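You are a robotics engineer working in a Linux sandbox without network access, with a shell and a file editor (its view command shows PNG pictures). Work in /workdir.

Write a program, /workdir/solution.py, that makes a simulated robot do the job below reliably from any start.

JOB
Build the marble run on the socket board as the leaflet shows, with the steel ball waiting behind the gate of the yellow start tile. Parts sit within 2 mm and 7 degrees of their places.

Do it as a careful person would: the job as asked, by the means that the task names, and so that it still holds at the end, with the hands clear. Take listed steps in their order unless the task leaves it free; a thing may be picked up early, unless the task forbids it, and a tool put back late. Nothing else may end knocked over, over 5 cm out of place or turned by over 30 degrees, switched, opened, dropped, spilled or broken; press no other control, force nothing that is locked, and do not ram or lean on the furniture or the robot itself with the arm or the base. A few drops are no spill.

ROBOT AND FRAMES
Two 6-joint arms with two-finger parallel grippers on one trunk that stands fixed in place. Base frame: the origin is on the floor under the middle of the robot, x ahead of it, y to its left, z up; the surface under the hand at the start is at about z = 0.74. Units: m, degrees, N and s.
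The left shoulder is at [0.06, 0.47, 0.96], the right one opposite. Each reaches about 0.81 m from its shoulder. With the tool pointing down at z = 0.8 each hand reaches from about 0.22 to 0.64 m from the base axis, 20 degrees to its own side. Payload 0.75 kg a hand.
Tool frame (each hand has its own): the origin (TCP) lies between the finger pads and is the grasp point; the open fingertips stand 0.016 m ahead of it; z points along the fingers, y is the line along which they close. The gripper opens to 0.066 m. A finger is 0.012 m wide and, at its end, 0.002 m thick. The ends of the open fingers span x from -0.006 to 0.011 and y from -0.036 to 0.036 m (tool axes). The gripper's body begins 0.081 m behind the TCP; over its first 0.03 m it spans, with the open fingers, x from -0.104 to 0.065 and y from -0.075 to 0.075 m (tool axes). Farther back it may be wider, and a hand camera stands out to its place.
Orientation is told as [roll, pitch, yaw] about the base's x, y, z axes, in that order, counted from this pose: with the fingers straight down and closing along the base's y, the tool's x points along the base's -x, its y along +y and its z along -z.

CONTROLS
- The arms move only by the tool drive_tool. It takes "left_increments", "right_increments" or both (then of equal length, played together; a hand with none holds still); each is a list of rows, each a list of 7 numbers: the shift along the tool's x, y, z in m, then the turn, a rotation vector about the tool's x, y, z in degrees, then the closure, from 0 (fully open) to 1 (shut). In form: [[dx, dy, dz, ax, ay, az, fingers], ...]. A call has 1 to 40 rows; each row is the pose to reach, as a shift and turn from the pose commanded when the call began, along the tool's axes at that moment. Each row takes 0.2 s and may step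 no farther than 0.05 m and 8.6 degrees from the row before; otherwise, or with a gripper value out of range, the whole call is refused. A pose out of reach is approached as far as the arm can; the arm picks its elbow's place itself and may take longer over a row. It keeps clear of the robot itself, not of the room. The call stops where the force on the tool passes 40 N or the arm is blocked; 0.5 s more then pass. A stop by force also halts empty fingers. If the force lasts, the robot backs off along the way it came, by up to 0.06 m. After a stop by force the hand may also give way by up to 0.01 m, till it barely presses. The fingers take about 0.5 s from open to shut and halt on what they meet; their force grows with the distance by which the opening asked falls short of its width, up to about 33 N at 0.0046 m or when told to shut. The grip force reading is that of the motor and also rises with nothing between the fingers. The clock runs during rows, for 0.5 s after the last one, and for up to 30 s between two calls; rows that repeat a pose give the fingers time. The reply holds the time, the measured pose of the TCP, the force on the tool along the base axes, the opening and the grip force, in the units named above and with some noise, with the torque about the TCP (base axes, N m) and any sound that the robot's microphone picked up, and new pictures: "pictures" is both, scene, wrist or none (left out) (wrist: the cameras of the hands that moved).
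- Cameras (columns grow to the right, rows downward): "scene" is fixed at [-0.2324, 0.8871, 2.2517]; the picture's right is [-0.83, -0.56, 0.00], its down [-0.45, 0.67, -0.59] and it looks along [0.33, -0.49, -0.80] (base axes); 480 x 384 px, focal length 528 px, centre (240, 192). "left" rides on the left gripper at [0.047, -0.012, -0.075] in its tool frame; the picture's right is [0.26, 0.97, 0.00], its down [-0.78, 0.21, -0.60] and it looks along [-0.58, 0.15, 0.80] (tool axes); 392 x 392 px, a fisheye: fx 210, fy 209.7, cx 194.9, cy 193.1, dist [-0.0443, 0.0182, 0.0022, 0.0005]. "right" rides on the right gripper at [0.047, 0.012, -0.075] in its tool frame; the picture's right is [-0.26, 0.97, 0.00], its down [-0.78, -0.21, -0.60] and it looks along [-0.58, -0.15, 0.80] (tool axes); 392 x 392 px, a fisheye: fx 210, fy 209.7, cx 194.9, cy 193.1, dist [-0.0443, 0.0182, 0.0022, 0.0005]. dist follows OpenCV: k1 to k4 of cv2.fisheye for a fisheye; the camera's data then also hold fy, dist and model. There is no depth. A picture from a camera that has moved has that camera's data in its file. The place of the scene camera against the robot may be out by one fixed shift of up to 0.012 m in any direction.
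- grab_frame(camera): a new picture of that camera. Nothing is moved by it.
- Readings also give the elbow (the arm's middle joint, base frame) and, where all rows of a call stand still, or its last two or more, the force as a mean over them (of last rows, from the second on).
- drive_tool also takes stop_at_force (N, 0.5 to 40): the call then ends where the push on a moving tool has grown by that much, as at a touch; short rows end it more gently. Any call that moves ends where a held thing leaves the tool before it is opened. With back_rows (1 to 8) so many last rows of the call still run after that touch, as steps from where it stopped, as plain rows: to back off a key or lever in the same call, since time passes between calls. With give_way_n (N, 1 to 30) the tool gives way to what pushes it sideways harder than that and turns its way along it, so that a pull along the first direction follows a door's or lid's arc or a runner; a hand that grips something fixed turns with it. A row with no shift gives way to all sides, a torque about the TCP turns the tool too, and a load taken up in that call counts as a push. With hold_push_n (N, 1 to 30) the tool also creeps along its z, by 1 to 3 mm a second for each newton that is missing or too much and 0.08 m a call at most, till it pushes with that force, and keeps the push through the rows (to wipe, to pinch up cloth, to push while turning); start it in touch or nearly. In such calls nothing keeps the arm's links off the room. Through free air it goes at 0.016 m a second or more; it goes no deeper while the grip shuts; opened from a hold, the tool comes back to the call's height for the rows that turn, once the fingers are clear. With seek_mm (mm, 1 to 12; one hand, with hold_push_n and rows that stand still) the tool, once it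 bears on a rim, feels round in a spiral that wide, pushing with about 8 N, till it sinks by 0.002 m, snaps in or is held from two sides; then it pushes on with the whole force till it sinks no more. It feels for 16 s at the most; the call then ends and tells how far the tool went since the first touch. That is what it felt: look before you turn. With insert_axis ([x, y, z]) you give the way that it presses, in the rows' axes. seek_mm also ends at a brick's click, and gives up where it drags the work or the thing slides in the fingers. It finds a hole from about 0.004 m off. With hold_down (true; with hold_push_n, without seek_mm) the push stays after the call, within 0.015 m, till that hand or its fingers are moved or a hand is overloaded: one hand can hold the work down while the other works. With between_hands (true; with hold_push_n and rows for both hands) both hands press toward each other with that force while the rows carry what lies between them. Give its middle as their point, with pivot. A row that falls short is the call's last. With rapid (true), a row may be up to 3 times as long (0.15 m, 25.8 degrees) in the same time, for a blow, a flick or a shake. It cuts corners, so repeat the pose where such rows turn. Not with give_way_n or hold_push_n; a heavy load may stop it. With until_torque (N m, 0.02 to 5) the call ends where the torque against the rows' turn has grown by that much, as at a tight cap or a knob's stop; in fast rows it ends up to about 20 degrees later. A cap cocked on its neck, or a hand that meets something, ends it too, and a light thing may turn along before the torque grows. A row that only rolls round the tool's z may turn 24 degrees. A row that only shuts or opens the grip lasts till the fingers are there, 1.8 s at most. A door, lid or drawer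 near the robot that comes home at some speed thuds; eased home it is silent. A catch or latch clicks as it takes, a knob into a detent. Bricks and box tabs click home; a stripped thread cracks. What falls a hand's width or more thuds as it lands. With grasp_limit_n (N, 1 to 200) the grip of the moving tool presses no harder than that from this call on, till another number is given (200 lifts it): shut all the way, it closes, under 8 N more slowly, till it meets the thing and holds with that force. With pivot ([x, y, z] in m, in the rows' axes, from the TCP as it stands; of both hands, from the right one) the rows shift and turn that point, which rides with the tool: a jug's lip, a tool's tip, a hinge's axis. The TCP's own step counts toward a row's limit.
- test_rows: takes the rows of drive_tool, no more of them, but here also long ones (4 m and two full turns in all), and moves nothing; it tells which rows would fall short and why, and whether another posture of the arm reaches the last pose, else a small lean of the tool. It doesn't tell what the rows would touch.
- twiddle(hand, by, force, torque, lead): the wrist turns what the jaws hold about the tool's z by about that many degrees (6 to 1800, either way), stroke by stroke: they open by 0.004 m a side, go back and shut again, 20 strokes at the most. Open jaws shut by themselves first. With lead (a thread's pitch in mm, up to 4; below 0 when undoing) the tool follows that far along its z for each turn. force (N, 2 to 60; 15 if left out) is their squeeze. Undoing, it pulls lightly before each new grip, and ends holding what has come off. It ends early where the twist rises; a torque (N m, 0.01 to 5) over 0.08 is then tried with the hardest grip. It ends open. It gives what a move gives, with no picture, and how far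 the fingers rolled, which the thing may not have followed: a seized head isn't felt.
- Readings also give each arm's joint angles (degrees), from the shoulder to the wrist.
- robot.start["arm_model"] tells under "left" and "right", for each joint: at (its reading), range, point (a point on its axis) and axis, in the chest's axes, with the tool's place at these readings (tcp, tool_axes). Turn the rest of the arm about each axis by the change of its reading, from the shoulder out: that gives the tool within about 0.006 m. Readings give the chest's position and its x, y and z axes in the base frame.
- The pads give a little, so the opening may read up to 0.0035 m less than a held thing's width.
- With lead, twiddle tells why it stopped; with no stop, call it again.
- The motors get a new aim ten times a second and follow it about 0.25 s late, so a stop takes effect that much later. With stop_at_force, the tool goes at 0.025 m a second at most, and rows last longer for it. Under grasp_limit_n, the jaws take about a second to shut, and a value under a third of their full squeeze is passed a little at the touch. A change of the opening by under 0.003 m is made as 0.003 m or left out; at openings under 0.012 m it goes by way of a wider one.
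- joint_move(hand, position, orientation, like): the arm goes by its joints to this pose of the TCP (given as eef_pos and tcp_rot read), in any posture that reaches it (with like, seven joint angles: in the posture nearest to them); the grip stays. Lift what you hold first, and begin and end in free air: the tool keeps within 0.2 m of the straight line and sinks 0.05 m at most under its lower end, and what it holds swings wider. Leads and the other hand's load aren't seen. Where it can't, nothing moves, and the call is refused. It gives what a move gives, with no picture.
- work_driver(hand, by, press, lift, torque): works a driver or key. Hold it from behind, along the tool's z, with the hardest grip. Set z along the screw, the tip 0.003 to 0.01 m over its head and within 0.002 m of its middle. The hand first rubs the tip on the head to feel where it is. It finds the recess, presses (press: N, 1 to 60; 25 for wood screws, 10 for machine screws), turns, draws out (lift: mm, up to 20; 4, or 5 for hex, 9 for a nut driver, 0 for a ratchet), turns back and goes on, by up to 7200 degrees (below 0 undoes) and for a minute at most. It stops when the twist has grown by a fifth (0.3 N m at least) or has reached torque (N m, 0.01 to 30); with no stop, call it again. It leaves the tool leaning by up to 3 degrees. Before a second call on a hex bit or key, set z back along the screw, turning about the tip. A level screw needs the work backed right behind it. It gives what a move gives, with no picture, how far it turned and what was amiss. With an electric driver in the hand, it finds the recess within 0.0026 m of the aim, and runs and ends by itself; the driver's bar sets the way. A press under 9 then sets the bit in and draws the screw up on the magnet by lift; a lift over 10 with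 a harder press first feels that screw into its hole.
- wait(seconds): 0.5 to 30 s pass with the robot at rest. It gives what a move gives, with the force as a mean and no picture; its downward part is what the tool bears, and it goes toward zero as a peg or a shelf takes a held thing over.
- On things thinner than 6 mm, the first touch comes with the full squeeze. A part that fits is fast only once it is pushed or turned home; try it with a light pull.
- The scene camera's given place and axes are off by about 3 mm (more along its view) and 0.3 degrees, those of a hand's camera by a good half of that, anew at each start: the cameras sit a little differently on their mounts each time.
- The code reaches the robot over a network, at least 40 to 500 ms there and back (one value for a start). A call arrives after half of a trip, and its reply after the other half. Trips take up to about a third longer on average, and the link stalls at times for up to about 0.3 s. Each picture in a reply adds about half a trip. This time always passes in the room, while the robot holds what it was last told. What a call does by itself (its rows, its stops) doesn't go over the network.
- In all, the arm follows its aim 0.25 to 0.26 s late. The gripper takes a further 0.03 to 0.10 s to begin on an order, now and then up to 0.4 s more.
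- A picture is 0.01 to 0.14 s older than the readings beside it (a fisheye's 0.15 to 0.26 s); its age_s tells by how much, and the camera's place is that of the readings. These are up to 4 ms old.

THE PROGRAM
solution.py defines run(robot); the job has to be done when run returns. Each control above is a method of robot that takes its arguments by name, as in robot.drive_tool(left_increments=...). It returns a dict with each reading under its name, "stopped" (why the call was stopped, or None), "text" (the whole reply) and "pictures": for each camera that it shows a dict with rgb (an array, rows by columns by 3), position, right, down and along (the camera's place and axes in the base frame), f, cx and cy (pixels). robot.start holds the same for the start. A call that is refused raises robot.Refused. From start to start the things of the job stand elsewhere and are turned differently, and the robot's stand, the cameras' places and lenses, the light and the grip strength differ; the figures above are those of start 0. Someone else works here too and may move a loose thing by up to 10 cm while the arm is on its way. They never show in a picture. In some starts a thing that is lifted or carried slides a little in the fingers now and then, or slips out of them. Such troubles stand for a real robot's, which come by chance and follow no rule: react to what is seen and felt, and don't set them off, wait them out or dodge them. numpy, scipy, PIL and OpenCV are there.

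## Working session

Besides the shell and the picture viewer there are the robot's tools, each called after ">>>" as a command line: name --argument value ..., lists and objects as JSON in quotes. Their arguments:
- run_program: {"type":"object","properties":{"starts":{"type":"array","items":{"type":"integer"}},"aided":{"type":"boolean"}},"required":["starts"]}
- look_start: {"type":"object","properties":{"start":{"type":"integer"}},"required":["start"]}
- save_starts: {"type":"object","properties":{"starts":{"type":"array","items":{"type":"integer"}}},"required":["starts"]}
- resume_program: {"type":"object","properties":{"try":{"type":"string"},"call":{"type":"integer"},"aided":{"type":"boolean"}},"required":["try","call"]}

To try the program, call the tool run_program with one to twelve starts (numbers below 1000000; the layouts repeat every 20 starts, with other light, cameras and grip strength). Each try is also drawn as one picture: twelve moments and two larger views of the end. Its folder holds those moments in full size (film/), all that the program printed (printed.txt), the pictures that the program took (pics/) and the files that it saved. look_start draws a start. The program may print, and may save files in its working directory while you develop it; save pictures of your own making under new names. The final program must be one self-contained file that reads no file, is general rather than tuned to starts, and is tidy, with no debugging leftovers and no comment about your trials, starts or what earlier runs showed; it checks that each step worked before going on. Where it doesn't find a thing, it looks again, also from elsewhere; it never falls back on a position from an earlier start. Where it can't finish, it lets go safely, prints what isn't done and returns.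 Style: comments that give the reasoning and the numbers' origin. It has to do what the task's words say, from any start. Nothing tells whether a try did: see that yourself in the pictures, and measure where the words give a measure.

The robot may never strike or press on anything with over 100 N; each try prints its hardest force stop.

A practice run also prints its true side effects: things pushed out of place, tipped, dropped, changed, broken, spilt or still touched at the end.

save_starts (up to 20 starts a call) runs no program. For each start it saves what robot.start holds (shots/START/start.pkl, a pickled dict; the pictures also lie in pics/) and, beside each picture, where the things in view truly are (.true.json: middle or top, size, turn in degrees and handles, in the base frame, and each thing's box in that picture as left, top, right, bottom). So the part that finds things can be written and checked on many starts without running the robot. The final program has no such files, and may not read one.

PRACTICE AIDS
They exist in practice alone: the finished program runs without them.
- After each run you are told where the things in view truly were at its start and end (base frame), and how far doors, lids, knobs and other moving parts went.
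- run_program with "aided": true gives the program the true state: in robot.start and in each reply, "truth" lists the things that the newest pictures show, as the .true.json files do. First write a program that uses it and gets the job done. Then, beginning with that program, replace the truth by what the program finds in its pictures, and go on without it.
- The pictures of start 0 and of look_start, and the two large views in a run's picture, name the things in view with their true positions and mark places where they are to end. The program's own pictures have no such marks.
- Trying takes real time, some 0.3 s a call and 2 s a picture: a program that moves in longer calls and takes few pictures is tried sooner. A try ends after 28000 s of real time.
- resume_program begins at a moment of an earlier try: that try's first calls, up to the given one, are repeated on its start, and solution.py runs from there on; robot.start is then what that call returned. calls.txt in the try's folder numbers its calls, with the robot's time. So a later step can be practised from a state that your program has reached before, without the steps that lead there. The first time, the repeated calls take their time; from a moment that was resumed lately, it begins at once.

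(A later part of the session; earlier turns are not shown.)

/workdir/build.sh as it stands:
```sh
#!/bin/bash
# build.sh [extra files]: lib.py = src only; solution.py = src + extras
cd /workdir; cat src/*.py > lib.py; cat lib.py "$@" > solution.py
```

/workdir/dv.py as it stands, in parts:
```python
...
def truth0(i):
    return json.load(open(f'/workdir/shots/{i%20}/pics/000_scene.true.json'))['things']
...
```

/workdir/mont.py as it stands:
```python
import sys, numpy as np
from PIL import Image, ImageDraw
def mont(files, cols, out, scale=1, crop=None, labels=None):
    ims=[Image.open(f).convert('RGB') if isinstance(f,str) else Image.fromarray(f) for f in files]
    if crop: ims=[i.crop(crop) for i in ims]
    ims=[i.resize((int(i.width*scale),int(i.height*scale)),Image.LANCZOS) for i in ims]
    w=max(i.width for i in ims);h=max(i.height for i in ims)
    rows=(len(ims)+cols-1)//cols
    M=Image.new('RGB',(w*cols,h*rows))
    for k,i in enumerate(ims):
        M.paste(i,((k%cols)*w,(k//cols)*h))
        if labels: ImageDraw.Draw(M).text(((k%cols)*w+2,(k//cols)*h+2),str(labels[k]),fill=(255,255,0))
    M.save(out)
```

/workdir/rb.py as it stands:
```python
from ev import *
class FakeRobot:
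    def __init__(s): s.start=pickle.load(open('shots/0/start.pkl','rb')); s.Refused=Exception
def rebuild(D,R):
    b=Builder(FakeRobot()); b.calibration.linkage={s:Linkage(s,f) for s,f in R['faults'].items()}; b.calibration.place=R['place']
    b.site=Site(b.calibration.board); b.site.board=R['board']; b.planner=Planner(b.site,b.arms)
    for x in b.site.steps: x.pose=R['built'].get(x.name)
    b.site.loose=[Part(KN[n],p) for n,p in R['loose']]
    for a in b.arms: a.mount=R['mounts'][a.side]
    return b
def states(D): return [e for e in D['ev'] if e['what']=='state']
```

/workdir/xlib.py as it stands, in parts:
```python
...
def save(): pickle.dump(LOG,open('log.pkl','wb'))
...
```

```bash
cd /workdir && cat src/10_geometry* src/20_linkage* src/40_board* && cat dev.py
```

```text
import copy
import itertools
from collections import Counter, namedtuple

import cv2
import numpy as np
from scipy.spatial.transform import Rotation

MM = 1e-3
DEG = np.pi / 180
inv = np.linalg.inv
norm = np.linalg.norm


class Trouble(Exception):
    """A step did not work out; the text says which."""


# --------------------------------------------------------------------------
# Poses: 4 x 4 matrices, in metres and radians
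# --------------------------------------------------------------------------

def frame(rotation=np.eye(3), position=(0, 0, 0)):
    pose = np.eye(4)
    pose[:3, :3] = rotation
    pose[:3, 3] = position
    return pose


def shift(x=0.0, y=0.0, z=0.0):
    return frame(position=(x, y, z))


def turn(axis, angle):
    """A turn about the axis "x", "y" or "z"."""
    i, j = {"x": (1, 2), "y": (2, 0), "z": (0, 1)}[axis]
    pose = np.eye(4)
    pose[i, i] = pose[j, j] = np.cos(angle)
    pose[j, i] = np.sin(angle)
    pose[i, j] = -pose[j, i]
    return pose


def level(x, y, z, yaw=0.0):
    return shift(x, y, z) @ turn("z", yaw)


def carry(pose, points):
    """Points given in a pose's own axes, in the axes that the pose is given in; for one pose or many."""
    origin = pose[:3, 3] if pose.ndim == 2 else pose[:, None, :3, 3]
    return np.asarray(points) @ np.swapaxes(pose[..., :3, :3], -1, -2) + origin


def from_step(step):
    """Six numbers (shift, rotation vector) as a pose; for one step or many."""
    pose = np.zeros(step.shape[:-1] + (4, 4))
    pose[..., :3, :3] = Rotation.from_rotvec(step[..., 3:]).as_matrix()
    pose[..., :3, 3], pose[..., 3, 3] = step[..., :3], 1
    return pose


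def to_step(pose):
    return np.r_[pose[:3, 3], Rotation.from_matrix(pose[:3, :3]).as_rotvec()]


def between(start, end, share):
    step = to_step(inv(start) @ end)
    return start @ from_step(share * step)


def wrap(angle, period=2 * np.pi):
    return (angle + period / 2) % period - period / 2


def yaw_of(pose):
    return np.arctan2(pose[1, 0] - pose[0, 1], pose[0, 0] + pose[1, 1])


def lean_of(pose):
    return np.arccos(np.clip(pose[2, 2], -1, 1))


def apart(a, b):
    """The distance between two poses, seen from above."""
    return norm(a[:2, 3] - b[:2, 3])


def angle_between(a, b):
    """The turn from one pose to another, or to each of many."""
    return np.arccos(np.clip(((a[:3, :3] * b[..., :3, :3]).sum((-1, -2)) - 1) / 2, -1, 1))


def ramp(values, zero, one):
    return np.clip((values - zero) / (one - zero), 0, 1)


def unit(vectors):
    return vectors / np.maximum(norm(vectors, axis=-1, keepdims=True), 1e-12)


# --------------------------------------------------------------------------
# The arms' linkage (lengths and ranges from robot.start["arm_model"])
# --------------------------------------------------------------------------

SIDE = {"left": 1, "right": -1}
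UPPER_ARM = np.array([0.06, 0.0, 0.3])
FOREARM = 0.3
WRIST_TO_TCP = 0.1998
DOWN = frame(np.diag([-1.0, 1.0, -1.0]))   # the tool at roll = pitch = yaw = 0

# The joints are kept well inside their ranges.  With the elbow straighter than
# 40 degrees its friction reads as 40 N and stops the call, and with the wrist
# straighter than 15 degrees the rows fall short.
JOINT_LOW = np.array([-120, -40, 40, -150, 15, -168]) * DEG
JOINT_HIGH = np.array([120, 68, 150, 150, 115, 168]) * DEG


def shoulder(side):
    return np.array([0.06, 0.47 * SIDE[side], 0.96])


def chain(side, q):
    """The TCP's pose at the joint angles q, and a point and the axis of each joint."""
    links = (None, None, UPPER_ARM, (0, 0, FOREARM), None, None)
    pose = shift(*shoulder(side))
    points, axes = [], []
    for link, axis, angle in zip(links, "zyyzyz", q):
        if link is not None:
            pose = pose @ shift(*link)
        pose = pose @ turn(axis, angle)
        points.append(pose[:3, 3])
        axes.append(pose[:3, "xyz".index(axis)])
    return pose @ shift(z=WRIST_TO_TCP), np.array(points), np.array(axes)


def jacobian(side, q):
    """How the TCP shifts and turns (base axes) with each joint."""
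    pose, points, axes = chain(side, q)
    return np.r_[np.cross(axes, pose[:3, 3] - points).T, axes.T]


def joints_for(side, pose):
    """The inverse of chain for one pose or many, elbow up; beyond the reach it gives a straight elbow."""
    x, y, z = (pose[..., :3, 3] - pose[..., :3, 2] * WRIST_TO_TCP - shoulder(side)).T
    upper, crook = norm(UPPER_ARM), np.arctan2(UPPER_ARM[0], UPPER_ARM[2])
    bend = np.arccos(np.clip((x * x + y * y + z * z - upper ** 2 - FOREARM ** 2) / (2 * upper * FOREARM), -1, 1))
    q1 = np.arctan2(y, x)
    q2 = np.arctan2(np.hypot(x, y), z) - crook - np.arctan2(FOREARM * np.sin(bend), upper + FOREARM * np.cos(bend))
    q3 = bend + crook
    rest = Rotation.from_euler("zy", -np.array([q1, q2 + q3]).T).as_matrix() @ pose[..., :3, :3]
    return np.array([q1, q2, q3, np.arctan2(rest[..., 1, 2], rest[..., 0, 2]),
                     np.arccos(np.clip(rest[..., 2, 2], -1, 1)), np.arctan2(rest[..., 2, 1], -rest[..., 2, 0])]).T


def joint_room(q):
    """How far each joint is from the nearer of its limits; below 0 if beyond it."""
    return np.minimum(q - JOINT_LOW, JOINT_HIGH - q)


def weight_torques(side, q):
    """The links' weight on each joint, in N m; rough masses do, as their effect is fitted."""
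    pose, points, axes = chain(side, q)
    masses = (((points[0] + points[2]) / 2, 0.8, 1), ((points[2] + points[3]) / 2, 0.8, 2),
              (points[3] + 0.09 * pose[:3, 2], 0.9, 5))
    torques = np.zeros(6)
    for centre, mass, last in masses:
        lever = centre - points[:last + 1]
        torques[:last + 1] += 9.81 * mass * (lever[:, 0] * axes[:last + 1, 1] - lever[:, 1] * axes[:last + 1, 0])
    return torques


def read_pose(side, reply):
    rotation = Rotation.from_euler("xyz", reply[side + "_tcp_rot"], degrees=True).as_matrix()
    return frame(rotation @ DOWN[:3, :3], reply[side + "_eef_pos"])


def read_joints(side, reply):
    """The joint angles, sharpened by the TCP's reading: their 0.1 degree is 1 mm at the hand."""
    s = -SIDE[side]
    q = np.array(reply[side + "_joint angles"])[[0, 1, 3, 4, 5, 6]] * DEG * [s, 1, 1, s, 1, s]
    read, own = read_pose(side, reply), chain(side, q)[0]
    miss = np.r_[(read - own)[:3, 3], to_step(read @ inv(own))[3:]]
    rounding = np.repeat([0.1 * MM, 0.05 * DEG], 3)
    rows = jacobian(side, q) / rounding[:, None]
    return q + np.linalg.solve(rows.T @ rows + np.eye(6) / (0.06 * DEG) ** 2, rows.T @ (miss / rounding))


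class Linkage:
    """Where the hand truly is at given motor readings.

    The faults are an offset of each joint, the give of joints 2 to 5 per N m of
    weight, and a small shift and turn of the hand on the wrist.
    """

    SPREAD = np.r_[[2 * DEG] * 6, [0.6 * DEG] * 4, [0.7 * MM] * 3, [0.15 * DEG] * 3]

    def __init__(self, side, faults=np.zeros(16)):
        self.side = side
        self.faults = faults
        self.hand = from_step(faults[10:])

    def bend(self, q):
        return self.faults[:6] + np.r_[0, self.faults[6:10], 0] * weight_torques(self.side, q)

    def tool(self, q):
        return chain(self.side, q + self.bend(q))[0] @ self.hand

    def solve(self, pose):
        """The readings at which the tool is truly at this pose."""
        true = joints_for(self.side, pose @ inv(self.hand))
        return true - self.bend(true - self.bend(true))


# --------------------------------------------------------------------------
# The board, which also serves to calibrate the arms
# --------------------------------------------------------------------------

TABLE_Z = 0.74
BOARD_HEIGHT = 0.016
BOARD_Z = TABLE_Z + BOARD_HEIGHT
PITCH = 0.060
ROW = PITCH * np.sqrt(3) / 2

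# Board axes: the origin on its top in the middle, x along the rows, y from the row of six to the row of four.
SOCKETS = np.array([(x * PITCH, y * ROW, 0) for y, count in ((-1, 6), (0, 5), (1, 4))
                    for x in np.arange(count) - (count - 1) / 2])
CORNERS = SOCKETS[[0, 11, 14, 5]]
BOARD_MARGIN = 0.0357   # from a corner socket's middle to the rounded outline

# The white print has much more blue in it than the tan sockets or the wooden table.
SOCKET_EDGES = joined(hexagon(15 * MM, 0, BLUE, 5).at(shift(*socket)) for socket in SOCKETS)


def board_stencil(cell, yaw):
    """A filter that answers to the board's pattern: dark sockets in a white field, and no white around it."""
    x, y = plan_grid(0.23, cell)
    points = carry(turn("z", -yaw), np.dstack([x, y, 0 * x]))
    distance = norm(points[:, :, None] - SOCKETS, axis=-1).min(-1)
    zones = (distance < 0.014, (distance > 0.019) & (distance < 0.032), (distance > 0.042) & (distance < 0.062))
    return np.float32(sum(w * zone / zone.sum() for w, zone in zip((-0.7, 1.0, -0.3), zones)))


def search_board(shot, built=()):
    """Fit the board, knowing nothing but its height and the (kind, pose) of what is built on it; None if it isn't seen."""
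    cell = 0.005
    ahead = shot.eye[:3, 3] + 0.1 * shot.eye[:3, 2]
    colours, shown, points = shot.plan(shift(ahead[0], ahead[1], BOARD_Z), 0.5, cell)
    if not shown.any():
        return None
    dark, light = np.percentile(colours[shown][:, 2], [40, 96])
    white = np.float32(np.where(shown, np.clip((colours[..., 2] - dark) / (light - dark + 1), 0, 1) - 0.5, 0))
    guesses = []
    for yaw in np.arange(0, 360, 5) * DEG:
        answer = cv2.filter2D(white, -1, board_stencil(cell, yaw), borderType=cv2.BORDER_CONSTANT)
        for _ in range(2):
            row, column = np.unravel_index(np.argmax(answer), answer.shape)
            guesses.append((answer[row, column], level(*points[row, column], yaw)))
            cv2.circle(answer, (int(column), int(row)), 8, -1.0, -1)
    # A guess that is one socket out, or turned round, also answers well; the true one explains the most edges.
    guesses.sort(key=lambda guess: -guess[0])
    fits = [fit_edges(shot.behind(solid for kind, pose in built for solid in kind.solids(board @ pose)), board,
                      SOCKET_EDGES, slack(30, 15, 5, 5), (8, 6, 4, 3, 2, 1.5)) for _, board in guesses[:12]]
    # The leaflet's drawings of the board fit as well as the board does, but they stand upright.
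    # Later on, parts that have gone astray may hide some sockets.
    fits = [fit for fit in fits if lean_of(fit.pose) < 20 * DEG and fit.holds(*((0.77, 180) if built else (0.9, 270)))]
    return max(fits, key=lambda fit: 2 * fit.matched - fit.shown, default=None)


class Calibration:
    """Both arms' faults and the board's place, fitted to the pictures that show the board."""

    Sighting = namedtuple("Sighting", "side q board_in_tool weight")

    def __init__(self):
        self.reset()

    def reset(self):
        self.linkage = {side: Linkage(side) for side in SIDE}
        self.place = None     # x, y, z and yaw of the board
        self.sightings = []

    @property
    def board(self):
        return level(*self.place)

    def add(self, side, q, fit):
        if self.place is None:
            self.place = np.r_[fit.pose[:3, 3], yaw_of(fit.pose)]
        # Beside the picture's own doubt, the readings leave 0.2 mm and 0.05 degrees open at the hand.
        lever = inv(fit.pose) @ self.linkage[side].tool(q)
        spread = np.eye(6)
        spread[:3, 3:] = np.cross(lever[:3, 3], np.eye(3)).T
        doubt = inv(fit.information + 1e-3 * np.eye(6)) + spread @ np.diag(slack(0.2, 0.2, 0.05, 0.05) ** 2) @ spread.T
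        self.sightings.append(self.Sighting(side, q, inv(lever), np.linalg.cholesky(inv(doubt)).T))
        for _ in range(3):
            self.improve()

    @staticmethod
    def misses(sighting, values):
        """A sighting's six errors in standard deviations, given its arm's faults and the board's place."""
        board = Linkage(sighting.side, values[:16]).tool(sighting.q) @ sighting.board_in_tool
        return sighting.weight @ to_step(inv(board) @ level(*values[16:]))

    def worst_miss(self):
        return max(norm(self.misses(s, np.r_[self.linkage[s.side].faults, self.place])) for s in self.sightings)

    def improve(self):
        values = np.r_[self.linkage["left"].faults, self.linkage["right"].faults, self.place]
        usual = np.r_[np.zeros(32), self.place[:2], BOARD_Z, self.place[3]]
        prior = 1 / np.r_[Linkage.SPREAD, Linkage.SPREAD, 1, 1, 2 * MM, 1] ** 2
        normal, pull = np.diag(prior), prior * (usual - values)
        for sighting in self.sightings:
            first = 16 * list(SIDE).index(sighting.side)
            own = np.r_[first:first + 16, 32:36]
            miss = self.misses(sighting, values[own])
            rows = np.array([miss - self.misses(sighting, values[own] + 1e-6 * e) for e in np.eye(20)]).T * 1e6
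            normal[np.ix_(own, own)] += rows.T @ rows
            pull[own] += rows.T @ miss
        values = values + np.linalg.solve(normal, pull)
        self.linkage = {side: Linkage(side, values[16 * k:16 * k + 16]) for k, side in enumerate(SIDE)}
        self.place = values[32:]




# ---- development harness
import pickle, time, traceback, base64, zlib
LOG=[]; SHOTS=[]; TAG=['','']; EV=[]; ROB=[None]; RESUME=[None]; ONLY=['']; LOOPS=[0]
class Done(Exception): pass
np.set_printoptions(precision=1,suppress=True,linewidth=200)
def st(M): s=to_step(M); return np.r_[s[:3]/MM,s[3:]/DEG]
class Logged:
    def __init__(s,r): s.r=r; s.start=r.start; s.Refused=r.Refused; s.clock=0; s.n=0
    def __getattr__(s,name):
        def f(**k):
            o=getattr(s.r,name)(**k); s.n+=1; s.clock=o.get('clock',s.clock)
            LOG.append((s.n,name,tuple(TAG),k,{a:b for a,b in o.items() if a not in('pictures',) and (a!='text' or o.get('stopped'))}))
            return o
        return f
def ev(what,**k): EV.append(dict(what=what,n=ROB[0].n,clock=ROB[0].clock,step=TAG[0],phase=TAG[1],shot=len(SHOTS)-1,**k))
_look=Arm.look
def look(self):
    shot=_look(self); p=self.picture
    SHOTS.append(dict(n=self.robot.n,tag=tuple(TAG),side=self.side,q=self.q.copy(),gap=self.gap,tool=self.tool,mount=self.mount,
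        pic={k:v for k,v in p.items() if k!='rgb'},png=cv2.imencode('.png',np.asarray(p['rgb']))[1].tobytes()))
    return shot
Arm.look=look
_locate=locate
def locate(shot,kind,guess,*a,**k):
    f=_locate(shot,kind,guess,*a,**k); ev('locate',kind=kind.name,guess=guess,args=a,kw=k,fit=tuple(f),blocks=[tuple(b) for b in shot.blocks]); return f
def _wrap(cls,name,phase=False,rec=None):
    g=getattr(cls,name)
    def f(*a,**k):
        old=TAG[1]
        if phase: TAG[1]=name
        if name=='carry' and ONLY[0] and not any(p in a[1].name for p in ONLY[0].split('|')): raise Done()
        if name=='carry': TAG[0]=a[1].name; ev('state',**_full(a[0]))
        if name=='straighten': TAG[0]='str'+a[1].name[-1]
        if name=='inspect' and TAG[0][:3]=='str': TAG[0]='final'
        if name=='recover': TAG[0]='recover%d'%ROB[0].n
        n0=ROB[0].n
        try:
            r=g(*a,**k)
            if rec: ev(name,n0=n0,**rec(r,*a,**k))
            return r
        except Trouble as t:
            if not hasattr(t,'seen'): t.seen=1; ev('trouble',text=str(t))
            raise
        finally: TAG[1]=old
    setattr(cls,name,f)
def _state(s): return dict(board=s.board.copy(),built={x.name:x.pose for x in s.built()},loose=[(p.kind.name,p.pose.copy()) for p in s.loose])
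def _full(b): return dict(_state(b.site),faults={s:l.faults for s,l in b.calibration.linkage.items()},place=b.calibration.place,
    mounts={a.side:a.mount for a in b.arms},closure={a.side:a.closure for a in b.arms},busy=[a.side for a in b.busy],tries={x.name:x.tries for x in b.site.steps})
_wrap(Builder,'carry')
_carry=Builder.carry
def carry_again(b,step):
    _carry(b,step)
    if step.pose is not None and LOOPS[0]>0:
        LOOPS[0]-=1; b.site.loose.append(Part(step.kind,b.site.board@step.pose)); step.pose=None
Builder.carry=carry_again
SPOIL=[]
_let_go=Builder.let_go
def let_go(b,arm):
    if TAG[1]=='insert' and SPOIL:
        d=SPOIL.pop(0); arm.move(shift(z=6*MM)@arm.tool,speed=0.03); arm.move(shift(*np.array(d)*MM)@shift(z=-3*MM)@arm.tool,speed=0.03)
    _let_go(b,arm)
Builder.let_go=let_go
for _n in ('calibrate','put_down','recover','insert','examine','free_hands','find_board','inspect','straighten'): _wrap(Builder,_n,True)
_wrap(Builder,'find',True)
_wrap(Site,'scan',True,lambda r,s,shot,kinds:_state(s))
_wrap(Site,'track_seat',True,lambda r,s,shot,step:dict(seat=r))
_wrap(Site,'track_tile',False,lambda r,s,shot,step,*a:dict(ok=r,name=step.name,twist=yaw_of(inv(step.nominal)@step.pose)/DEG))
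_wrap(Builder,'approach',True,lambda r,*a:dict(cost=r.cost,side=r.arm.side,grip=r.grip,goal=r.goal,final=r.final,pose=r.part.pose))
_wrap(Builder,'pick',True,lambda r,b,leg:dict(held=leg.part.held,grip=leg.grip,gap=leg.arm.gap))
_wrap(Builder,'range_ball',False,lambda r,b,arm,shot,ball:dict(pose=ball.pose))
def _miss(r,b,arm,step):
    if r is None: return dict(ok=False,miss=np.full(6,np.nan),name=step.name)
    r=r.pose
    return dict(ok=step.pose is not None,name=step.name,miss=st(inv(step.kind.turned_like(b.site.board@step.seat(),r))@r))
_wrap(Builder,'check',True,_miss)
_wrap(Site,'track_board',rec=lambda r,s,shot,near=None,**k:dict(fit=tuple(r),near=near,**_state(s)))
_wrap(Arm,'line_up',rec=lambda r,arm,held,goal,*a,**k:dict(ok=r,miss=st(inv(goal)@arm.tool@held)))
_wrap(Arm,'lower',rec=lambda r,arm,d,**k:dict(depth=d,tool=arm.tool))
_wrap(Arm,'set_gap',rec=lambda r,arm,g:dict(asked=g,gap=arm.gap,tool=arm.tool))
_wrap(Builder,'finish',rec=lambda r,b:_state(b.site) if b.site else {})
_prepare=Builder.prepare
def prepare(b):
    if RESUME[0] is None: return _prepare(b)
    R=pickle.loads(zlib.decompress(base64.b64decode(RESUME[0]))); kinds={k.name:k for k in KINDS}; N=np.array
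    b.calibration.linkage={s:Linkage(s,N(f)) for s,f in R['faults'].items()}; b.calibration.place=N(R['place'])
    b.site=Site(b.calibration.board); b.site.board=N(R['board']); b.planner=Planner(b.site,b.arms)
    for x in b.site.steps:
        if x.name in R['built']: x.pose=N(R['built'][x.name])
        x.tries=R['tries'].get(x.name,int(x.name in R['built']))
    b.site.loose=[Part(kinds[n],N(p)) for n,p in R['loose']]; b.busy=[a for a in b.arms if a.side in R['busy']]
    ROB[0].n=R['n']
    for a in b.arms: a.mount=N(R['mounts'][a.side]); a.closure=R['closure'][a.side]; a.swing(a.q)
Builder.prepare=prepare
_run=run
def run(robot):
    ROB[0]=Logged(robot)
    try: _run(ROB[0])
    except Done: pass
    except Exception: traceback.print_exc()
    finally:
        pickle.dump(dict(log=LOG,shots=SHOTS,ev=EV),open('log.pkl','wb')); print('clock %.0f calls %d shots %d'%(ROB[0].clock,ROB[0].n,len(SHOTS)))
```

```bash
cd /workdir && cat src/30_pictures* && cat t34.py && cat ev.py && ls shots | head -50
```

```text
# --------------------------------------------------------------------------
# Pictures, and fitting a thing's edges to them
# --------------------------------------------------------------------------

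def plan_grid(reach, cell):
    ticks = np.arange(-round(reach / cell), round(reach / cell) + 1) * cell
    return np.meshgrid(ticks, ticks)


class Shot:
    """A hand camera's picture, the camera's true pose (eye) and the pixels that the hand leaves free."""

    def __init__(self, picture, eye=np.eye(4)):
        self.rgb = np.asarray(picture["rgb"], np.float32)
        self.focal = np.array([picture["f"], picture["fy"]])
        self.centre = np.array([picture["cx"], picture["cy"]])
        self.dist = np.r_[np.asarray(picture["dist"])[::-1], 1.0]
        self.eye = eye
        self.free = np.zeros(self.rgb.shape[:2], np.uint8)
        # The fisheye's circle ends at about 225 px.
        cv2.circle(self.free, tuple(int(c) for c in self.centre), 216, 1, -1)
        self.free[:4] = self.free[-4:] = self.free[:, :4] = self.free[:, -4:] = 0
        self.blocks = []

    def behind(self, solids):
        """The same shot, with more upright cylinders in the way."""
        shot = copy.copy(self)
        shot.blocks = self.blocks + list(solids)
        return shot

    def blurred(self, pixels):
        shot = copy.copy(self)
        shot.rgb = cv2.GaussianBlur(self.rgb, (0, 0), pixels)
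        return shot

    def pixels(self, points):
        seen = (points - self.eye[:3, 3]) @ self.eye[:3, :3]
        radius = np.maximum(np.hypot(seen[..., 0], seen[..., 1]), 1e-12)
        angle = np.minimum(np.arctan2(radius, seen[..., 2]), 1.5)
        scale = angle * np.polyval(self.dist, angle ** 2) / radius
        return seen[..., :2] * scale[..., None] * self.focal + self.centre

    def along_sight(self, pose, height):
        """A pose, slid along the line of sight to another height."""
        sight = (pose - self.eye)[:3, 3]
        return shift(*sight * (height - pose[2, 3]) / sight[2]) @ pose

    def sample(self, pixels, image=None, how=cv2.INTER_LINEAR):
        image = self.rgb if image is None else image
        flat = np.asarray(pixels, np.float32).reshape(-1, pixels.shape[-2], 2)
        return cv2.remap(image, flat, None, how).reshape(pixels.shape[:-1] + image.shape[2:])

    def shows(self, points):
        """Which points are hidden neither by the hand nor by an upright cylinder in blocks."""
        shown = self.sample(self.pixels(points), self.free, cv2.INTER_NEAREST) > 0
        x, y, z = np.moveaxis(points, -1, 0)
        eye_x, eye_y, eye_z = self.eye[:3, 3]
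        slope_x, slope_y = (eye_x - x) / np.maximum(eye_z - z, 1e-6), (eye_y - y) / np.maximum(eye_z - z, 1e-6)
        steep = 1 / np.maximum(slope_x ** 2 + slope_y ** 2, 1e-9)
        for (middle_x, middle_y), radius, low, high in self.blocks:
            # Up the line of sight to where it passes nearest to the cylinder's axis.
            rise = ((middle_x - x) * slope_x + (middle_y - y) * slope_y) * steep
            rise = np.minimum(np.maximum(rise, np.maximum(low - z, 0)), high - z)
            shown &= (rise < 0) | (np.hypot(x + slope_x * rise - middle_x, y + slope_y * rise - middle_y) > radius)
        return shown

    def plan(self, pose, reach, cell):
        """The square of the plane z = 0 of a pose, seen straight on (rows along its y): colours, shown, points."""
        x, y = plan_grid(reach, cell)
        points = carry(pose, np.dstack([x, y, 0 * x]))
        return self.sample(self.pixels(points)), self.shows(points), points


class Edges:
    """Points on a thing's edges in its own axes.

    Each has the edge's direction, a direction across it, and the weights of red,
    green and blue in what grows across it (all 0: any change of colour will do).
    """

    def __init__(self, points, along, across, grows):
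        self.points = np.asarray(points, float)
        self.along, self.across, self.grows = (
            np.broadcast_to(np.asarray(a, float), self.points.shape) for a in (along, across, grows))

    def fields(self):
        return self.points, self.along, self.across, self.grows

    def __add__(self, other):
        return Edges(*map(np.concatenate, zip(self.fields(), other.fields())))

    def __getitem__(self, chosen):
        return Edges(*(field[chosen] for field in self.fields()))

    def at(self, pose):
        rotation = pose[:3, :3].T
        return Edges(carry(pose, self.points), self.along @ rotation, self.across @ rotation, self.grows)


ANY = np.zeros(3)
BRIGHT = np.ones(3) / 3
RED, GREEN, BLUE = np.eye(3)


def joined(pieces):
    pieces = list(pieces)
    return sum(pieces[1:], pieces[0])


def line(start, end, across, grows, count):
    start, end = np.array(start, float), np.array(end, float)
    share = (np.arange(count)[:, None] + 0.5) / count
    return Edges(start + (end - start) * share, unit(end - start), across, grows)


def arc(radius, z, grows, count, first=0.0, last=360.0, middle=(0.0, 0.0)):
    """Part of a level circle, between two angles in degrees; across is outward."""
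    angle = (first + (np.arange(count) + 0.5) * (last - first) / count) * DEG
    out = np.c_[np.cos(angle), np.sin(angle), 0 * angle]
    return Edges(out * radius + [*middle, z], np.c_[-out[:, 1], out[:, 0], 0 * angle], out, grows)


def hexagon(apothem, z, grows, count):
    """The straight part of a hexagon's sides, two of which face along x."""
    side = line((apothem, -0.45 * apothem, z), (apothem, 0.45 * apothem, z), (1, 0, 0), grows, count)
    return joined(side.at(turn("z", k * 60 * DEG)) for k in range(6))


def edge_strength(change, grows):
    """How well changes of colour across edges (..., edges, 3) agree with what is to grow there."""
    return np.where(grows.any(-1), (change * grows).sum(-1), norm(change, axis=-1) / np.sqrt(3))


def match_scores(shot, poses, edges, blur=1.0, full=12.0):
    """For each of many poses, the share of the shown edges that have a step of `full` grey levels."""
    poses = np.asarray(poses)
    image = cv2.GaussianBlur(shot.rgb, (0, 0), 0.7 * blur)
    step = 1.2 * blur * norm(poses[0, :3, 3] - shot.eye[:3, 3]) / shot.focal[0] * edges.across
    near, far = carry(poses, edges.points - step), carry(poses, edges.points + step)
    change = shot.sample(shot.pixels(far), image) - shot.sample(shot.pixels(near), image)
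    shown = shot.shows(near) & shot.shows(far)
    strength = np.tanh(edge_strength(change, edges.grows) / full)
    return (strength * shown).sum(1) / np.maximum(shown.sum(1), 0.3 * shown.shape[1])


def search(shot, guess, edges, spread):
    """The pose near a guess at which edges match best: random tries, drawn ever closer around the best so far."""
    draws = np.random.default_rng(0)
    steps = np.zeros((1, 6))
    # To save time, what other things hide is worked out for the guess alone.
    edges = edges[shot.shows(carry(guess, edges.points))]
    if len(edges.points) < 6:
        return guess
    shot = copy.copy(shot)
    shot.blocks = []
    for scale, blur, count in ((1.0, 2.0, 2000), (0.35, 1.6, 800), (0.15, 1.2, 500), (0.07, 1.0, 500)):
        steps = np.r_[steps, draws.choice(steps, count) + scale * draws.normal(size=(count, 6))]
        scores = match_scores(shot, guess @ from_step(steps * spread), edges, blur, 25) - 0.008 * (steps ** 2).sum(1)
        steps = steps[np.argsort(-scores)[:25]]
    return guess @ from_step(steps[0] * spread)


def nearest_steps(shot, edges, span):
    """Look up to span px to both sides of each edge: the best step's pixel, the normal, the
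    step's height, and +1 or -1 as the picture gets brighter or darker along the normal."""
    pixel = shot.pixels(edges.points)
    along = unit(shot.pixels(edges.points + 0.1 * MM * edges.along) - pixel)
    normal = along[:, ::-1] * [-1, 1]
    normal *= np.sign((normal * (shot.pixels(edges.points + 0.1 * MM * edges.across) - pixel)).sum(1))[:, None]
    ticks = np.arange(-span - 1.5, span + 1.51, 0.5)
    comb = pixel[:, None] + normal[:, None] * ticks[:, None]
    colour = sum(shot.sample(comb + k * along[:, None], how=cv2.INTER_CUBIC) for k in (-1, 0, 1)) / 3
    change = colour[:, 2:] - colour[:, :-2]
    slope = edge_strength((change[:, :-2] + 2 * change[:, 1:-1] + change[:, 2:]) / 4, edges.grows[:, None])
    before, here, after, ticks = slope[:, :-2], slope[:, 1:-1], slope[:, 2:], ticks[3:-3]
    peaks = np.where((here >= before) & (here > after), here, 0)
    best = np.arange(len(pixel)), np.argmax(peaks * np.exp(-0.5 * (ticks / span) ** 2), 1)
    curve = np.minimum(before[best] - 2 * here[best] + after[best], -1e-6)
    offset = ticks[best[1]] + np.clip(0.25 * (before[best] - after[best]) / curve, -0.5, 0.5)
    return pixel + normal * offset[:, None], normal, peaks[best], np.sign(change[:, 2:-2][best].sum(-1))


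class Fit(namedtuple("Fit", "pose information matched shown")):
    """A fitted pose, how firmly the picture holds its six numbers, and how many of the shown edge points match."""

    def holds(self, share, least=10):
        return self.matched >= max(least, share * self.shown)


def fit_edges(shot, pose, edges, slack, spans=(3, 2, 1.5), expected=None, faint=3.0):
    """Shift and turn a thing till its edges lie on the picture's.

    slack is how far each of the six numbers of a step from the expected pose may be
    out.  A seventh unknown takes up that bright areas grow by some tenths of a pixel.
    """
    expected = pose if expected is None else expected
    prior = 1 / np.r_[slack, 0.2] ** 2
    glow = 0.0
    for span in spans:
        own = edges[shot.shows(carry(pose, edges.points))]
        if len(own.points) < 6:
            return Fit(pose, np.zeros((6, 6)), 0, 0)
        found, normal, height, rises = nearest_steps(shot, own.at(pose), span)
        trust = np.clip(height / faint - 1, 0, 1)
        for round_ in range(4):
            points = carry(pose, own.points)
            pixel = shot.pixels(points)
            pull = np.stack([((shot.pixels(points + 1e-6 * axis) - pixel) * normal).sum(1) * 1e6
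                             for axis in pose[:3, :3].T], 1)
            rows = np.c_[pull, np.cross(own.points, pull), -rises]
            miss = ((found - pixel) * normal).sum(1) - glow * rows[:, 6]
            # Neighbouring points err together, so each counts as good to 0.4 px only.
            weight = trust / (1 + (miss / max(0.6, span / (1 + round_))) ** 2) ** 2 / 0.4 ** 2
            information = rows.T @ (rows * weight[:, None])
            step = np.linalg.solve(information + np.diag(prior), rows.T @ (weight * miss)
                                   - prior * np.r_[to_step(inv(expected) @ pose), glow])
            pose, glow = pose @ from_step(step[:6]), glow + step[6]
    information = information[:6, :6] - np.outer(information[:6, 6], information[6, :6]) / (information[6, 6] + prior[6])
    return Fit(pose, information, int(((np.abs(miss) < 0.8) & (height > faint)).sum()), len(miss))


def slack(across, up, lean, yaw):
    """A fit's slack from mm across, mm up, degrees of lean and degrees of yaw."""
    return np.array([across * MM, across * MM, up * MM, lean * DEG, lean * DEG, yaw * DEG])


# the whole plan for each layout
from rb import *
b=Builder(FakeRobot())
for i in map(int,sys.argv[1].split(',')):
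    TT=truth0(i); T=[t for t in TT if 'board' in t['name']][0]
    b.site=S=Site(level(T['centre'][0],T['centre'][1],0.756,T['yaw']*DEG)); b.planner=P=Planner(S,b.arms); out=[]
    S.loose=[Part(KN[t['name']],level(*t['centre'][:2],TABLE_Z+KN[t['name']].laid_out,t['yaw']*DEG)) for t in TT if t['name'] in KN]
    for x in S.steps:
        seat=S.board@x.seat(); parts=[p for p in S.loose if p.kind is x.kind]; o=''
        for _ in range(4):
            if not parts: break
            try: leg=P.best_leg(parts,seat)
            except Trouble: o+='NONE'; break
            tool=leg.goal@leg.grip; o+='%s%.0f'%(leg.arm.side[0].upper(),np.degrees(np.arccos(-tool[2,2])))
            if leg.final: S.loose.remove(leg.part); break
            leg.part.pose=leg.goal; parts=[leg.part]
        out.append(x.name.replace('riser ','r').replace(' of tower ','/').replace('the ','').replace('rail from tower ','R').replace(' to ','').replace(' tile','').replace('white ','').replace('orange ','').replace('yellow ','').replace(' behind gate','')+':'+o)
        x.pose=x.seat()
    print('%2d'%i,' '.join(out),flush=True)
from dv import *
KN={k.name:k for k in (RISER,BEND,CATCH,START,SHORT_RAIL,LONG_RAIL,BALL)}
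def f1(a): return '['+' '.join('%.1f'%x for x in np.ravel(a))+']'
def gdesc(e):
    g=e['pose']@e['grip']; z=g[:3,2]; return '%s%.0f'%(e['side'][0].upper(),np.degrees(np.arccos(-z[2])))
def lines(D,pat='',scan=False):
    cur=None;out=[]
    for e in D['ev']:
        if pat and not any(p in e['step'] for p in pat.split('|')): continue
        if e['step']!=cur: cur=e['step']; out.append('\n== '+cur+' t=%.0f:'%e['clock'])
        w=e['what']
        if w=='locate':
            if e['phase']=='scan' and not scan: continue
            out.append('#%d %s %d/%d %s;'%(e['shot'],e['phase'][:4],e['fit'][2],e['fit'][3],f1(st(inv(e['guess'])@e['fit'][0]))))
        elif w=='approach': out.append('\n  LEG %s %s c%.1f n=%d;'%(gdesc(e),'final' if e['final'] else 'relay',e['cost'],e['n']))
        elif w=='pick': out.append('gap %.1f held%s\n  '%(e['gap']*1e3,f1(st(e['grip']@e['held']))))
        elif w=='track_board': out.append('B %d/%d;'%e['fit'][2:])
        elif w=='line_up': out.append('LU%d%s;'%(e['n']-e['n0'],'' if e['ok'] else '!'))
        elif w=='check': out.append('CHECK %s %s'%(e['ok'],f1(e['miss'])))
        elif w=='trouble': out.append('TROUBLE(n=%d) %s;'%(e['n'],e['text']))
    return ' '.join(out)
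def brief(D):
    S={}
    for e in D['ev']:
        s=S.setdefault(e['step'],[]); w=e['what']
        if w=='approach': s.append(gdesc(e))
        elif w=='locate' and e['phase']=='insert' or w=='track_seat' and 'ball' in e['step'] and e['phase']=='track_seat' and 0: s.append('.')
        elif w=='track_tile' and e['phase']=='straighten': s.append('%+.1f%s'%(e['twist'],'' if e['ok'] else '?'))
        elif w=='check': s.append('' if e['ok'] else 'X'+f1(e['miss']))
        elif w=='trouble': s.append('T')
    return ' '.join(k.replace('riser ','r').replace(' of tower ','/').replace('the ','').replace('rail from tower ','rail').replace(' to ','').replace(' tile','').replace('white ','').replace('orange ','').replace('yellow ','').replace(' behind gate','')+':'+''.join(v) for k,v in S.items() if k)
def show(D,k,S=2,crop=None,gamma=1,over=True):
    s=mk(D['shots'][k]); items=[]; c=None
    for e in D['ev']:
        if e['shot']==k and e['what']=='locate' and e['phase']!='scan':
            kind=KN[e['kind']]; P=e['fit'][0]; E=kind.edges(eye_of(s,P)); pts=carry(P,E.points); c=s.pixels(P[:3,3][None])[0]
            items.append((pts[s.behind(e['blocks']).shows(pts)],(0,255,0)))
    im=draw(s,items if over else [],S,gamma=gamma)
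    if crop:
        c=np.array([196,150]) if c is None else c; x,y=(np.clip(c,crop,392-crop)*S).astype(int); im=im[y-crop*S:y+crop*S,x-crop*S:x+crop*S]
    return np.ascontiguousarray(im)
if __name__=='__main__':
    if len(sys.argv)==2:
        for r in sorted(glob.glob(f'runs/{sys.argv[1]}*')): print(r[5:],brief(load(r[5:])))
    else: print(lines(load(sys.argv[1]),sys.argv[2]))
0
1
10
11
12
13
14
15
16
17
18
19
2
3
4
5
6
7
8
9
```

```bash
cd /workdir && export OMP_NUM_THREADS=1 OPENBLAS_NUM_THREADS=1 && cat rb.py dv.py | head -60; python3 - <<'E'
from rb import *
for i in range(20):
    TT=truth0(i); B=[t for t in TT if 'board' in t['name']][0]
    print(i,np.round(B['centre'][:2],3),round(B['yaw']),[(t['name'],np.round(np.array(t['centre'])-[B['centre'][0],B['centre'][1],0],3).tolist(),np.round(t['size'],3).tolist(),round(t['yaw'])) for t in TT if 'basket' in t['name'] or 'shirt' in t['name']][:1])
print(set(t['name'] for t in TT))
E
```

```text
from ev import *
class FakeRobot:
    def __init__(s): s.start=pickle.load(open('shots/0/start.pkl','rb')); s.Refused=Exception
def rebuild(D,R):
    b=Builder(FakeRobot()); b.calibration.linkage={s:Linkage(s,f) for s,f in R['faults'].items()}; b.calibration.place=R['place']
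    b.site=Site(b.calibration.board); b.site.board=R['board']; b.planner=Planner(b.site,b.arms)
    for x in b.site.steps: x.pose=R['built'].get(x.name)
    b.site.loose=[Part(KN[n],p) for n,p in R['loose']]
    for a in b.arms: a.mount=R['mounts'][a.side]
    return b
def states(D): return [e for e in D['ev'] if e['what']=='state']
from lib import *
import pickle, json, glob, sys
from mont import mont
np.set_printoptions(precision=2,suppress=True,linewidth=200)
def draw(shot,items=(),S=2,mask=False,gamma=1):
    rgb=255*(np.clip(shot.rgb,0,255)/255)**gamma
    if mask: rgb=np.where(shot.free[...,None]>0,rgb,rgb*0.5+[60,0,60])
    img=np.ascontiguousarray(cv2.resize(rgb.astype(np.uint8),None,fx=S,fy=S,interpolation=cv2.INTER_CUBIC))
    for P,col in items:
        for p in shot.pixels(np.atleast_2d(P)):
            if np.all(np.isfinite(p)) and np.abs(p).max()<2000: cv2.circle(img,(int(((p[0]+.5)*S-.5)*8),int(((p[1]+.5)*S-.5)*8)),7,col,-1,cv2.LINE_AA,3)
    return img
def plan(shot,pose,reach,cell=0.15e-3,grid=0.005,gamma=1,gain=1):
    ticks=np.arange(-round(reach/cell),round(reach/cell)+1)*cell; x,y=np.meshgrid(ticks,-ticks)
    img=shot.sample(shot.pixels(carry(pose,np.dstack([x,y,0*x]))),how=cv2.INTER_CUBIC)
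    img=np.ascontiguousarray((255*np.clip(img*gain/255,0,1)**gamma).astype(np.uint8)); c=len(ticks)//2
    if grid:
        n=int(reach/grid)
        for i in range(-n,n+1):
            for j in range(-n,n+1): cv2.circle(img,(c+int(round(i*grid/cell)),c+int(round(j*grid/cell))),1,(255,0,0) if i==0 or j==0 else (255,0,255),-1)
    return img
def overlay(img,shot,pose,reach,P,col=(0,255,0)):
    d=np.atleast_2d(P)-shot.eye[:3,3]; I=inv(pose); e=carry(I,shot.eye[:3,3]); d=d@I[:3,:3].T; q=e-d*(e[2]/d[:,2:])
    c=img.shape[0]//2; cell=reach/c
    for p in q: cv2.circle(img,(int((c+p[0]/cell)*8),int((c-p[1]/cell)*8)),8,col,-1,cv2.LINE_AA,3)
    return img
def st(M): s=to_step(M); return np.r_[s[:3]/MM,s[3:]/DEG]
def truth0(i):
    return json.load(open(f'/workdir/shots/{i%20}/pics/000_scene.true.json'))['things']
def load(run):
    D=pickle.load(open(glob.glob(f'/workdir/runs/{run}/log.pkl')[0],'rb')); return D
def mk(e,D=None):
    p={**e['pic'],'rgb':cv2.imdecode(np.frombuffer(e['png'],np.uint8),1)}
    tool=e['tool'] if D is None else Linkage(e['side'],D['cal']['faults'][e['side']]).tool(e['q'])
    s=Shot(p,tool@e['mount']); mask_hand(s,tool,e['gap']); s.tool=tool; s.tag=e['tag']; s.n=e['n']; s.gap=e['gap']; s.side=e['side']; return s
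0 [0.49 0.03] -94 []
1 [ 0.54 -0.01] -91 []
2 [0.56 0.01] -87 []
3 [0.56 0.11] -95 []
4 [0.49 0.1 ] -96 []
5 [0.44 0.  ] -101 []
6 [0.5  0.09] 99 []
7 [0.51 0.03] -93 []
8 [0.51 0.07] -87 []
9 [ 0.46 -0.03] -89 []
10 [0.52 0.04] -89 []
11 [0.45 0.  ] -94 []
12 [0.45 0.06] -86 []
13 [ 0.45 -0.02] -92 []
14 [0.55 0.01] -86 []
15 [0.44 0.01] -89 []
16 [0.47 0.1 ] -89 []
17 [ 0.49 -0.01] -104 []
18 [0.44 0.08] -84 []
19 [0.46 0.02] -92 []
{'teal riser', 'short track rail', 'long track rail', 'socket board', 'orange catch tile', 'white bend tile', 'yellow start tile'}
```

```bash
cd /workdir && python3 - <<'E'
from PIL import Image
ims=[Image.open(f'shots/{i}/pics/000_scene.png').convert('RGB') for i in (18,17,3,6)]
W=Image.new('RGB',(960,768))
for k,im in enumerate(ims): W.paste(im,(480*(k%2),384*(k//2)))
W.save('v/a.png')
E
```

```text
(no output)
```

View /workdir/v/a.png

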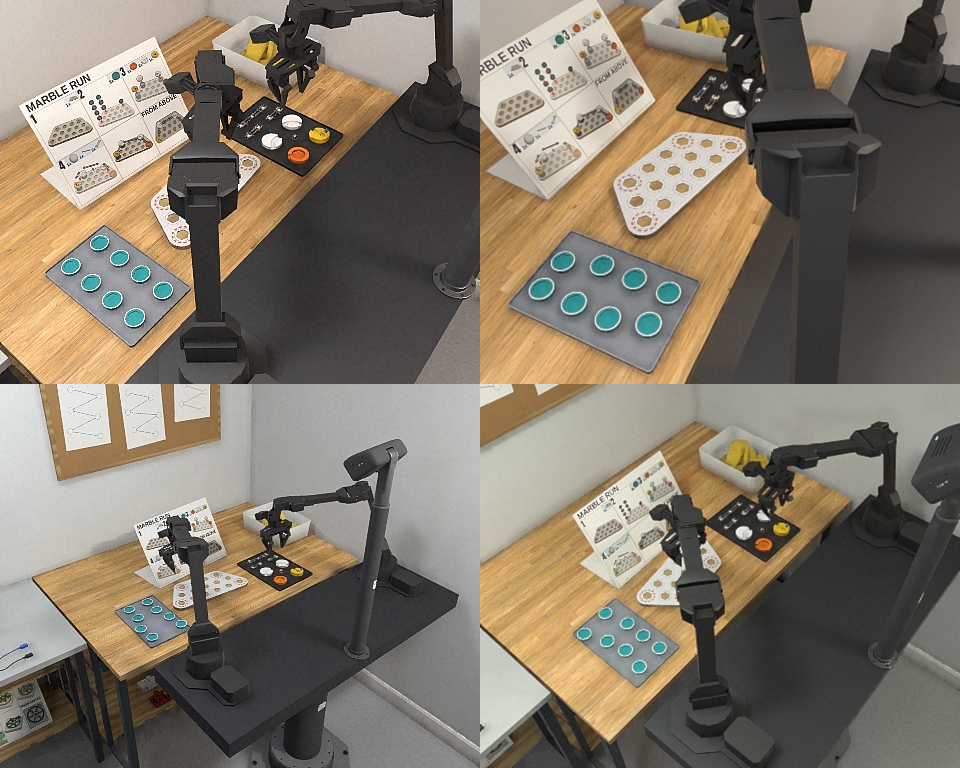

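```bash
cd /workdir && export OMP_NUM_THREADS=1 OPENBLAS_NUM_THREADS=1 && ./build.sh dev.py && (timeout 500 python3 t34.py 0,1,2,3,4,5,6,7,8,9 > o1.txt & timeout 500 python3 t34.py 10,11,12,13,14,15,16,17,18,19 > o2.txt; wait) ; cat o1.txt o2.txt > plan_before.txt; sed 's/r[0-9]\/[0-9]:[^ ]* //g' plan_before.txt; cat t26.py
```

```text
 0 bend/3:R20 bend/2:R0L15 catch/4:R0 start/1:R0L10 R23:R39 R34:R9 R12:R10L4 ball:
 1 bend/2:R5L25 bend/3:R25 start/1:R5L10 catch/4:R0 R23:R38 R12:R10L11 R34:R9 ball:
 2 bend/3:R30 bend/2:R10L25 catch/4:R0 start/1:R10L10 R23:R37 R34:R19 R12:R15L32 ball:
 3 bend/3:R15L40 bend/2:R15L15 catch/4:R15 start/1:R15L0 R34:R34 R23:R25L23 R12:R25L1 ball:
 4 bend/3:R30 bend/2:R5L10 catch/4:R0 start/1:R5L0 R23:R10L17 R34:R19 R12:R10L9 ball:
 5 bend/2:R0L10 bend/3:R0 start/1:R0L0 catch/4:R0 R23:R24 R12:R5L4 R34:R9 ball:
 6 start/1:R0R30 bend/2:R15 catch/4:R0L5 bend/3:R0L5 R12:R26 R23:R33 R34:R5L4 ball:
 7 bend/3:R20 bend/2:R0L15 catch/4:R0 start/1:R0L10 R23:R38 R34:R9 R12:R15L1 ball:
 8 bend/3:R30 bend/2:R0L10 catch/4:R5 start/1:R0L5 R23:R5L22 R34:R29 R12:R25L9 ball:
 9 bend/2:R0L15 bend/3:R10 start/1:R0L5 catch/4:R0 R23:R29 R12:R0L4 R34:R9 ball:
10 bend/3:R30 bend/2:R0L15 catch/4:R0 start/1:R0L15 R23:R37 R34:R14 R12:R15L1 ball:
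11 bend/2:R0L10 bend/3:R5 start/1:R0L0 catch/4:R0 R23:R34 R12:R0L9 R34:R9 ball:
12 bend/3:R20 bend/2:R0L5 catch/4:R0 start/1:R0L5 R23:R36 R34:R9 R12:R0L14 ball:
13 bend/2:R0L10 bend/3:R0 start/1:R0L0 catch/4:R0 R23:R29 R12:R0L4 R34:R9 ball:
14 bend/3:R30 bend/2:R10L25 catch/4:R0 start/1:R5L10 R23:R37 R34:R14 R12:R15L9 ball:
15 bend/3:R10 bend/2:R0L0 catch/4:R0 start/1:R0L0 R23:R30 R34:R9 R12:R0L9 ball:
16 bend/3:R30 catch/4:R0 bend/2:R5L5 start/1:R0L0 R34:R24 R23:R5L11 R12:R5L9 ball:
17 bend/2:R0L25 bend/3:R10 start/1:R0L10 catch/4:R0 R23:R34 R12:R0L6 R34:R9 ball:
18 bend/3:R25 catch/4:R0 bend/2:R0L0 start/1:R0L0 R34:R9 R23:R38 R12:R0L9 ball:
19 bend/3:R15 bend/2:R0L10 catch/4:R0 start/1:R0L0 R23:R39 R34:R9 R12:R5L9 ball:
# best long-rail grips at the seat, and the leg chosen from the tray
from rb import *
import time
def desc(tool,arm):
    z=tool[:3,2]; return '%s%+3.0fr%-2.0f'%(arm.side[0].upper(),np.degrees(np.arccos(-z[2]))*np.sign(-tool[2,0]),np.degrees(np.arcsin(abs(tool[2,1]))))
b=Builder(FakeRobot())
for i in map(int,sys.argv[1].split(',')) if len(sys.argv)>1 else range(20):
    TT=truth0(i); T=[t for t in TT if 'board' in t['name']][0]
    b.site=S=Site(level(T['centre'][0],T['centre'][1],0.756,T['yaw']*DEG)); b.planner=P=Planner(S,b.arms); out=[]
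    S.loose=[Part(KN[t['name']],level(*t['centre'],t['yaw']*DEG)) for t in TT if t['name'] in KN and ('rail' in t['name'] or 'ball' in t['name'])]
    for x in S.steps:
        seat=S.board@x.seat()
        if isinstance(x.kind,Rail):
            o=[]
            for arm in b.arms:
                ways=x.kind.seatings()
                C=np.array([P.costs(arm,x.kind,shift(z=x.kind.drop)@seat@w)+e for w,e in ways]); w,g=np.unravel_index(np.argmin(C),C.shape)
                o.append(desc(seat@ways[w][0]@x.kind.grips[g],arm)+'/%3.1f'%C.min() if np.isfinite(C.min()) else '     -     ')
            parts=[p for p in S.loose if p.kind is x.kind]
            t=time.time()
            if parts:
                try: leg=P.best_leg(parts,seat); o.append('-> '+desc(leg.goal@leg.grip,leg.arm)+(' F' if leg.final else ' r')+'%.1f %.0fs'%(leg.cost,time.time()-t)); S.loose.remove(leg.part)
                except Trouble: o.append('none')
            out.append(x.name[-6]+x.name[-1]+' '+' '.join(o))
        x.pose=x.seat()
    print('%2d'%i,' | '.join(sorted(out)[1:]),flush=True)
```

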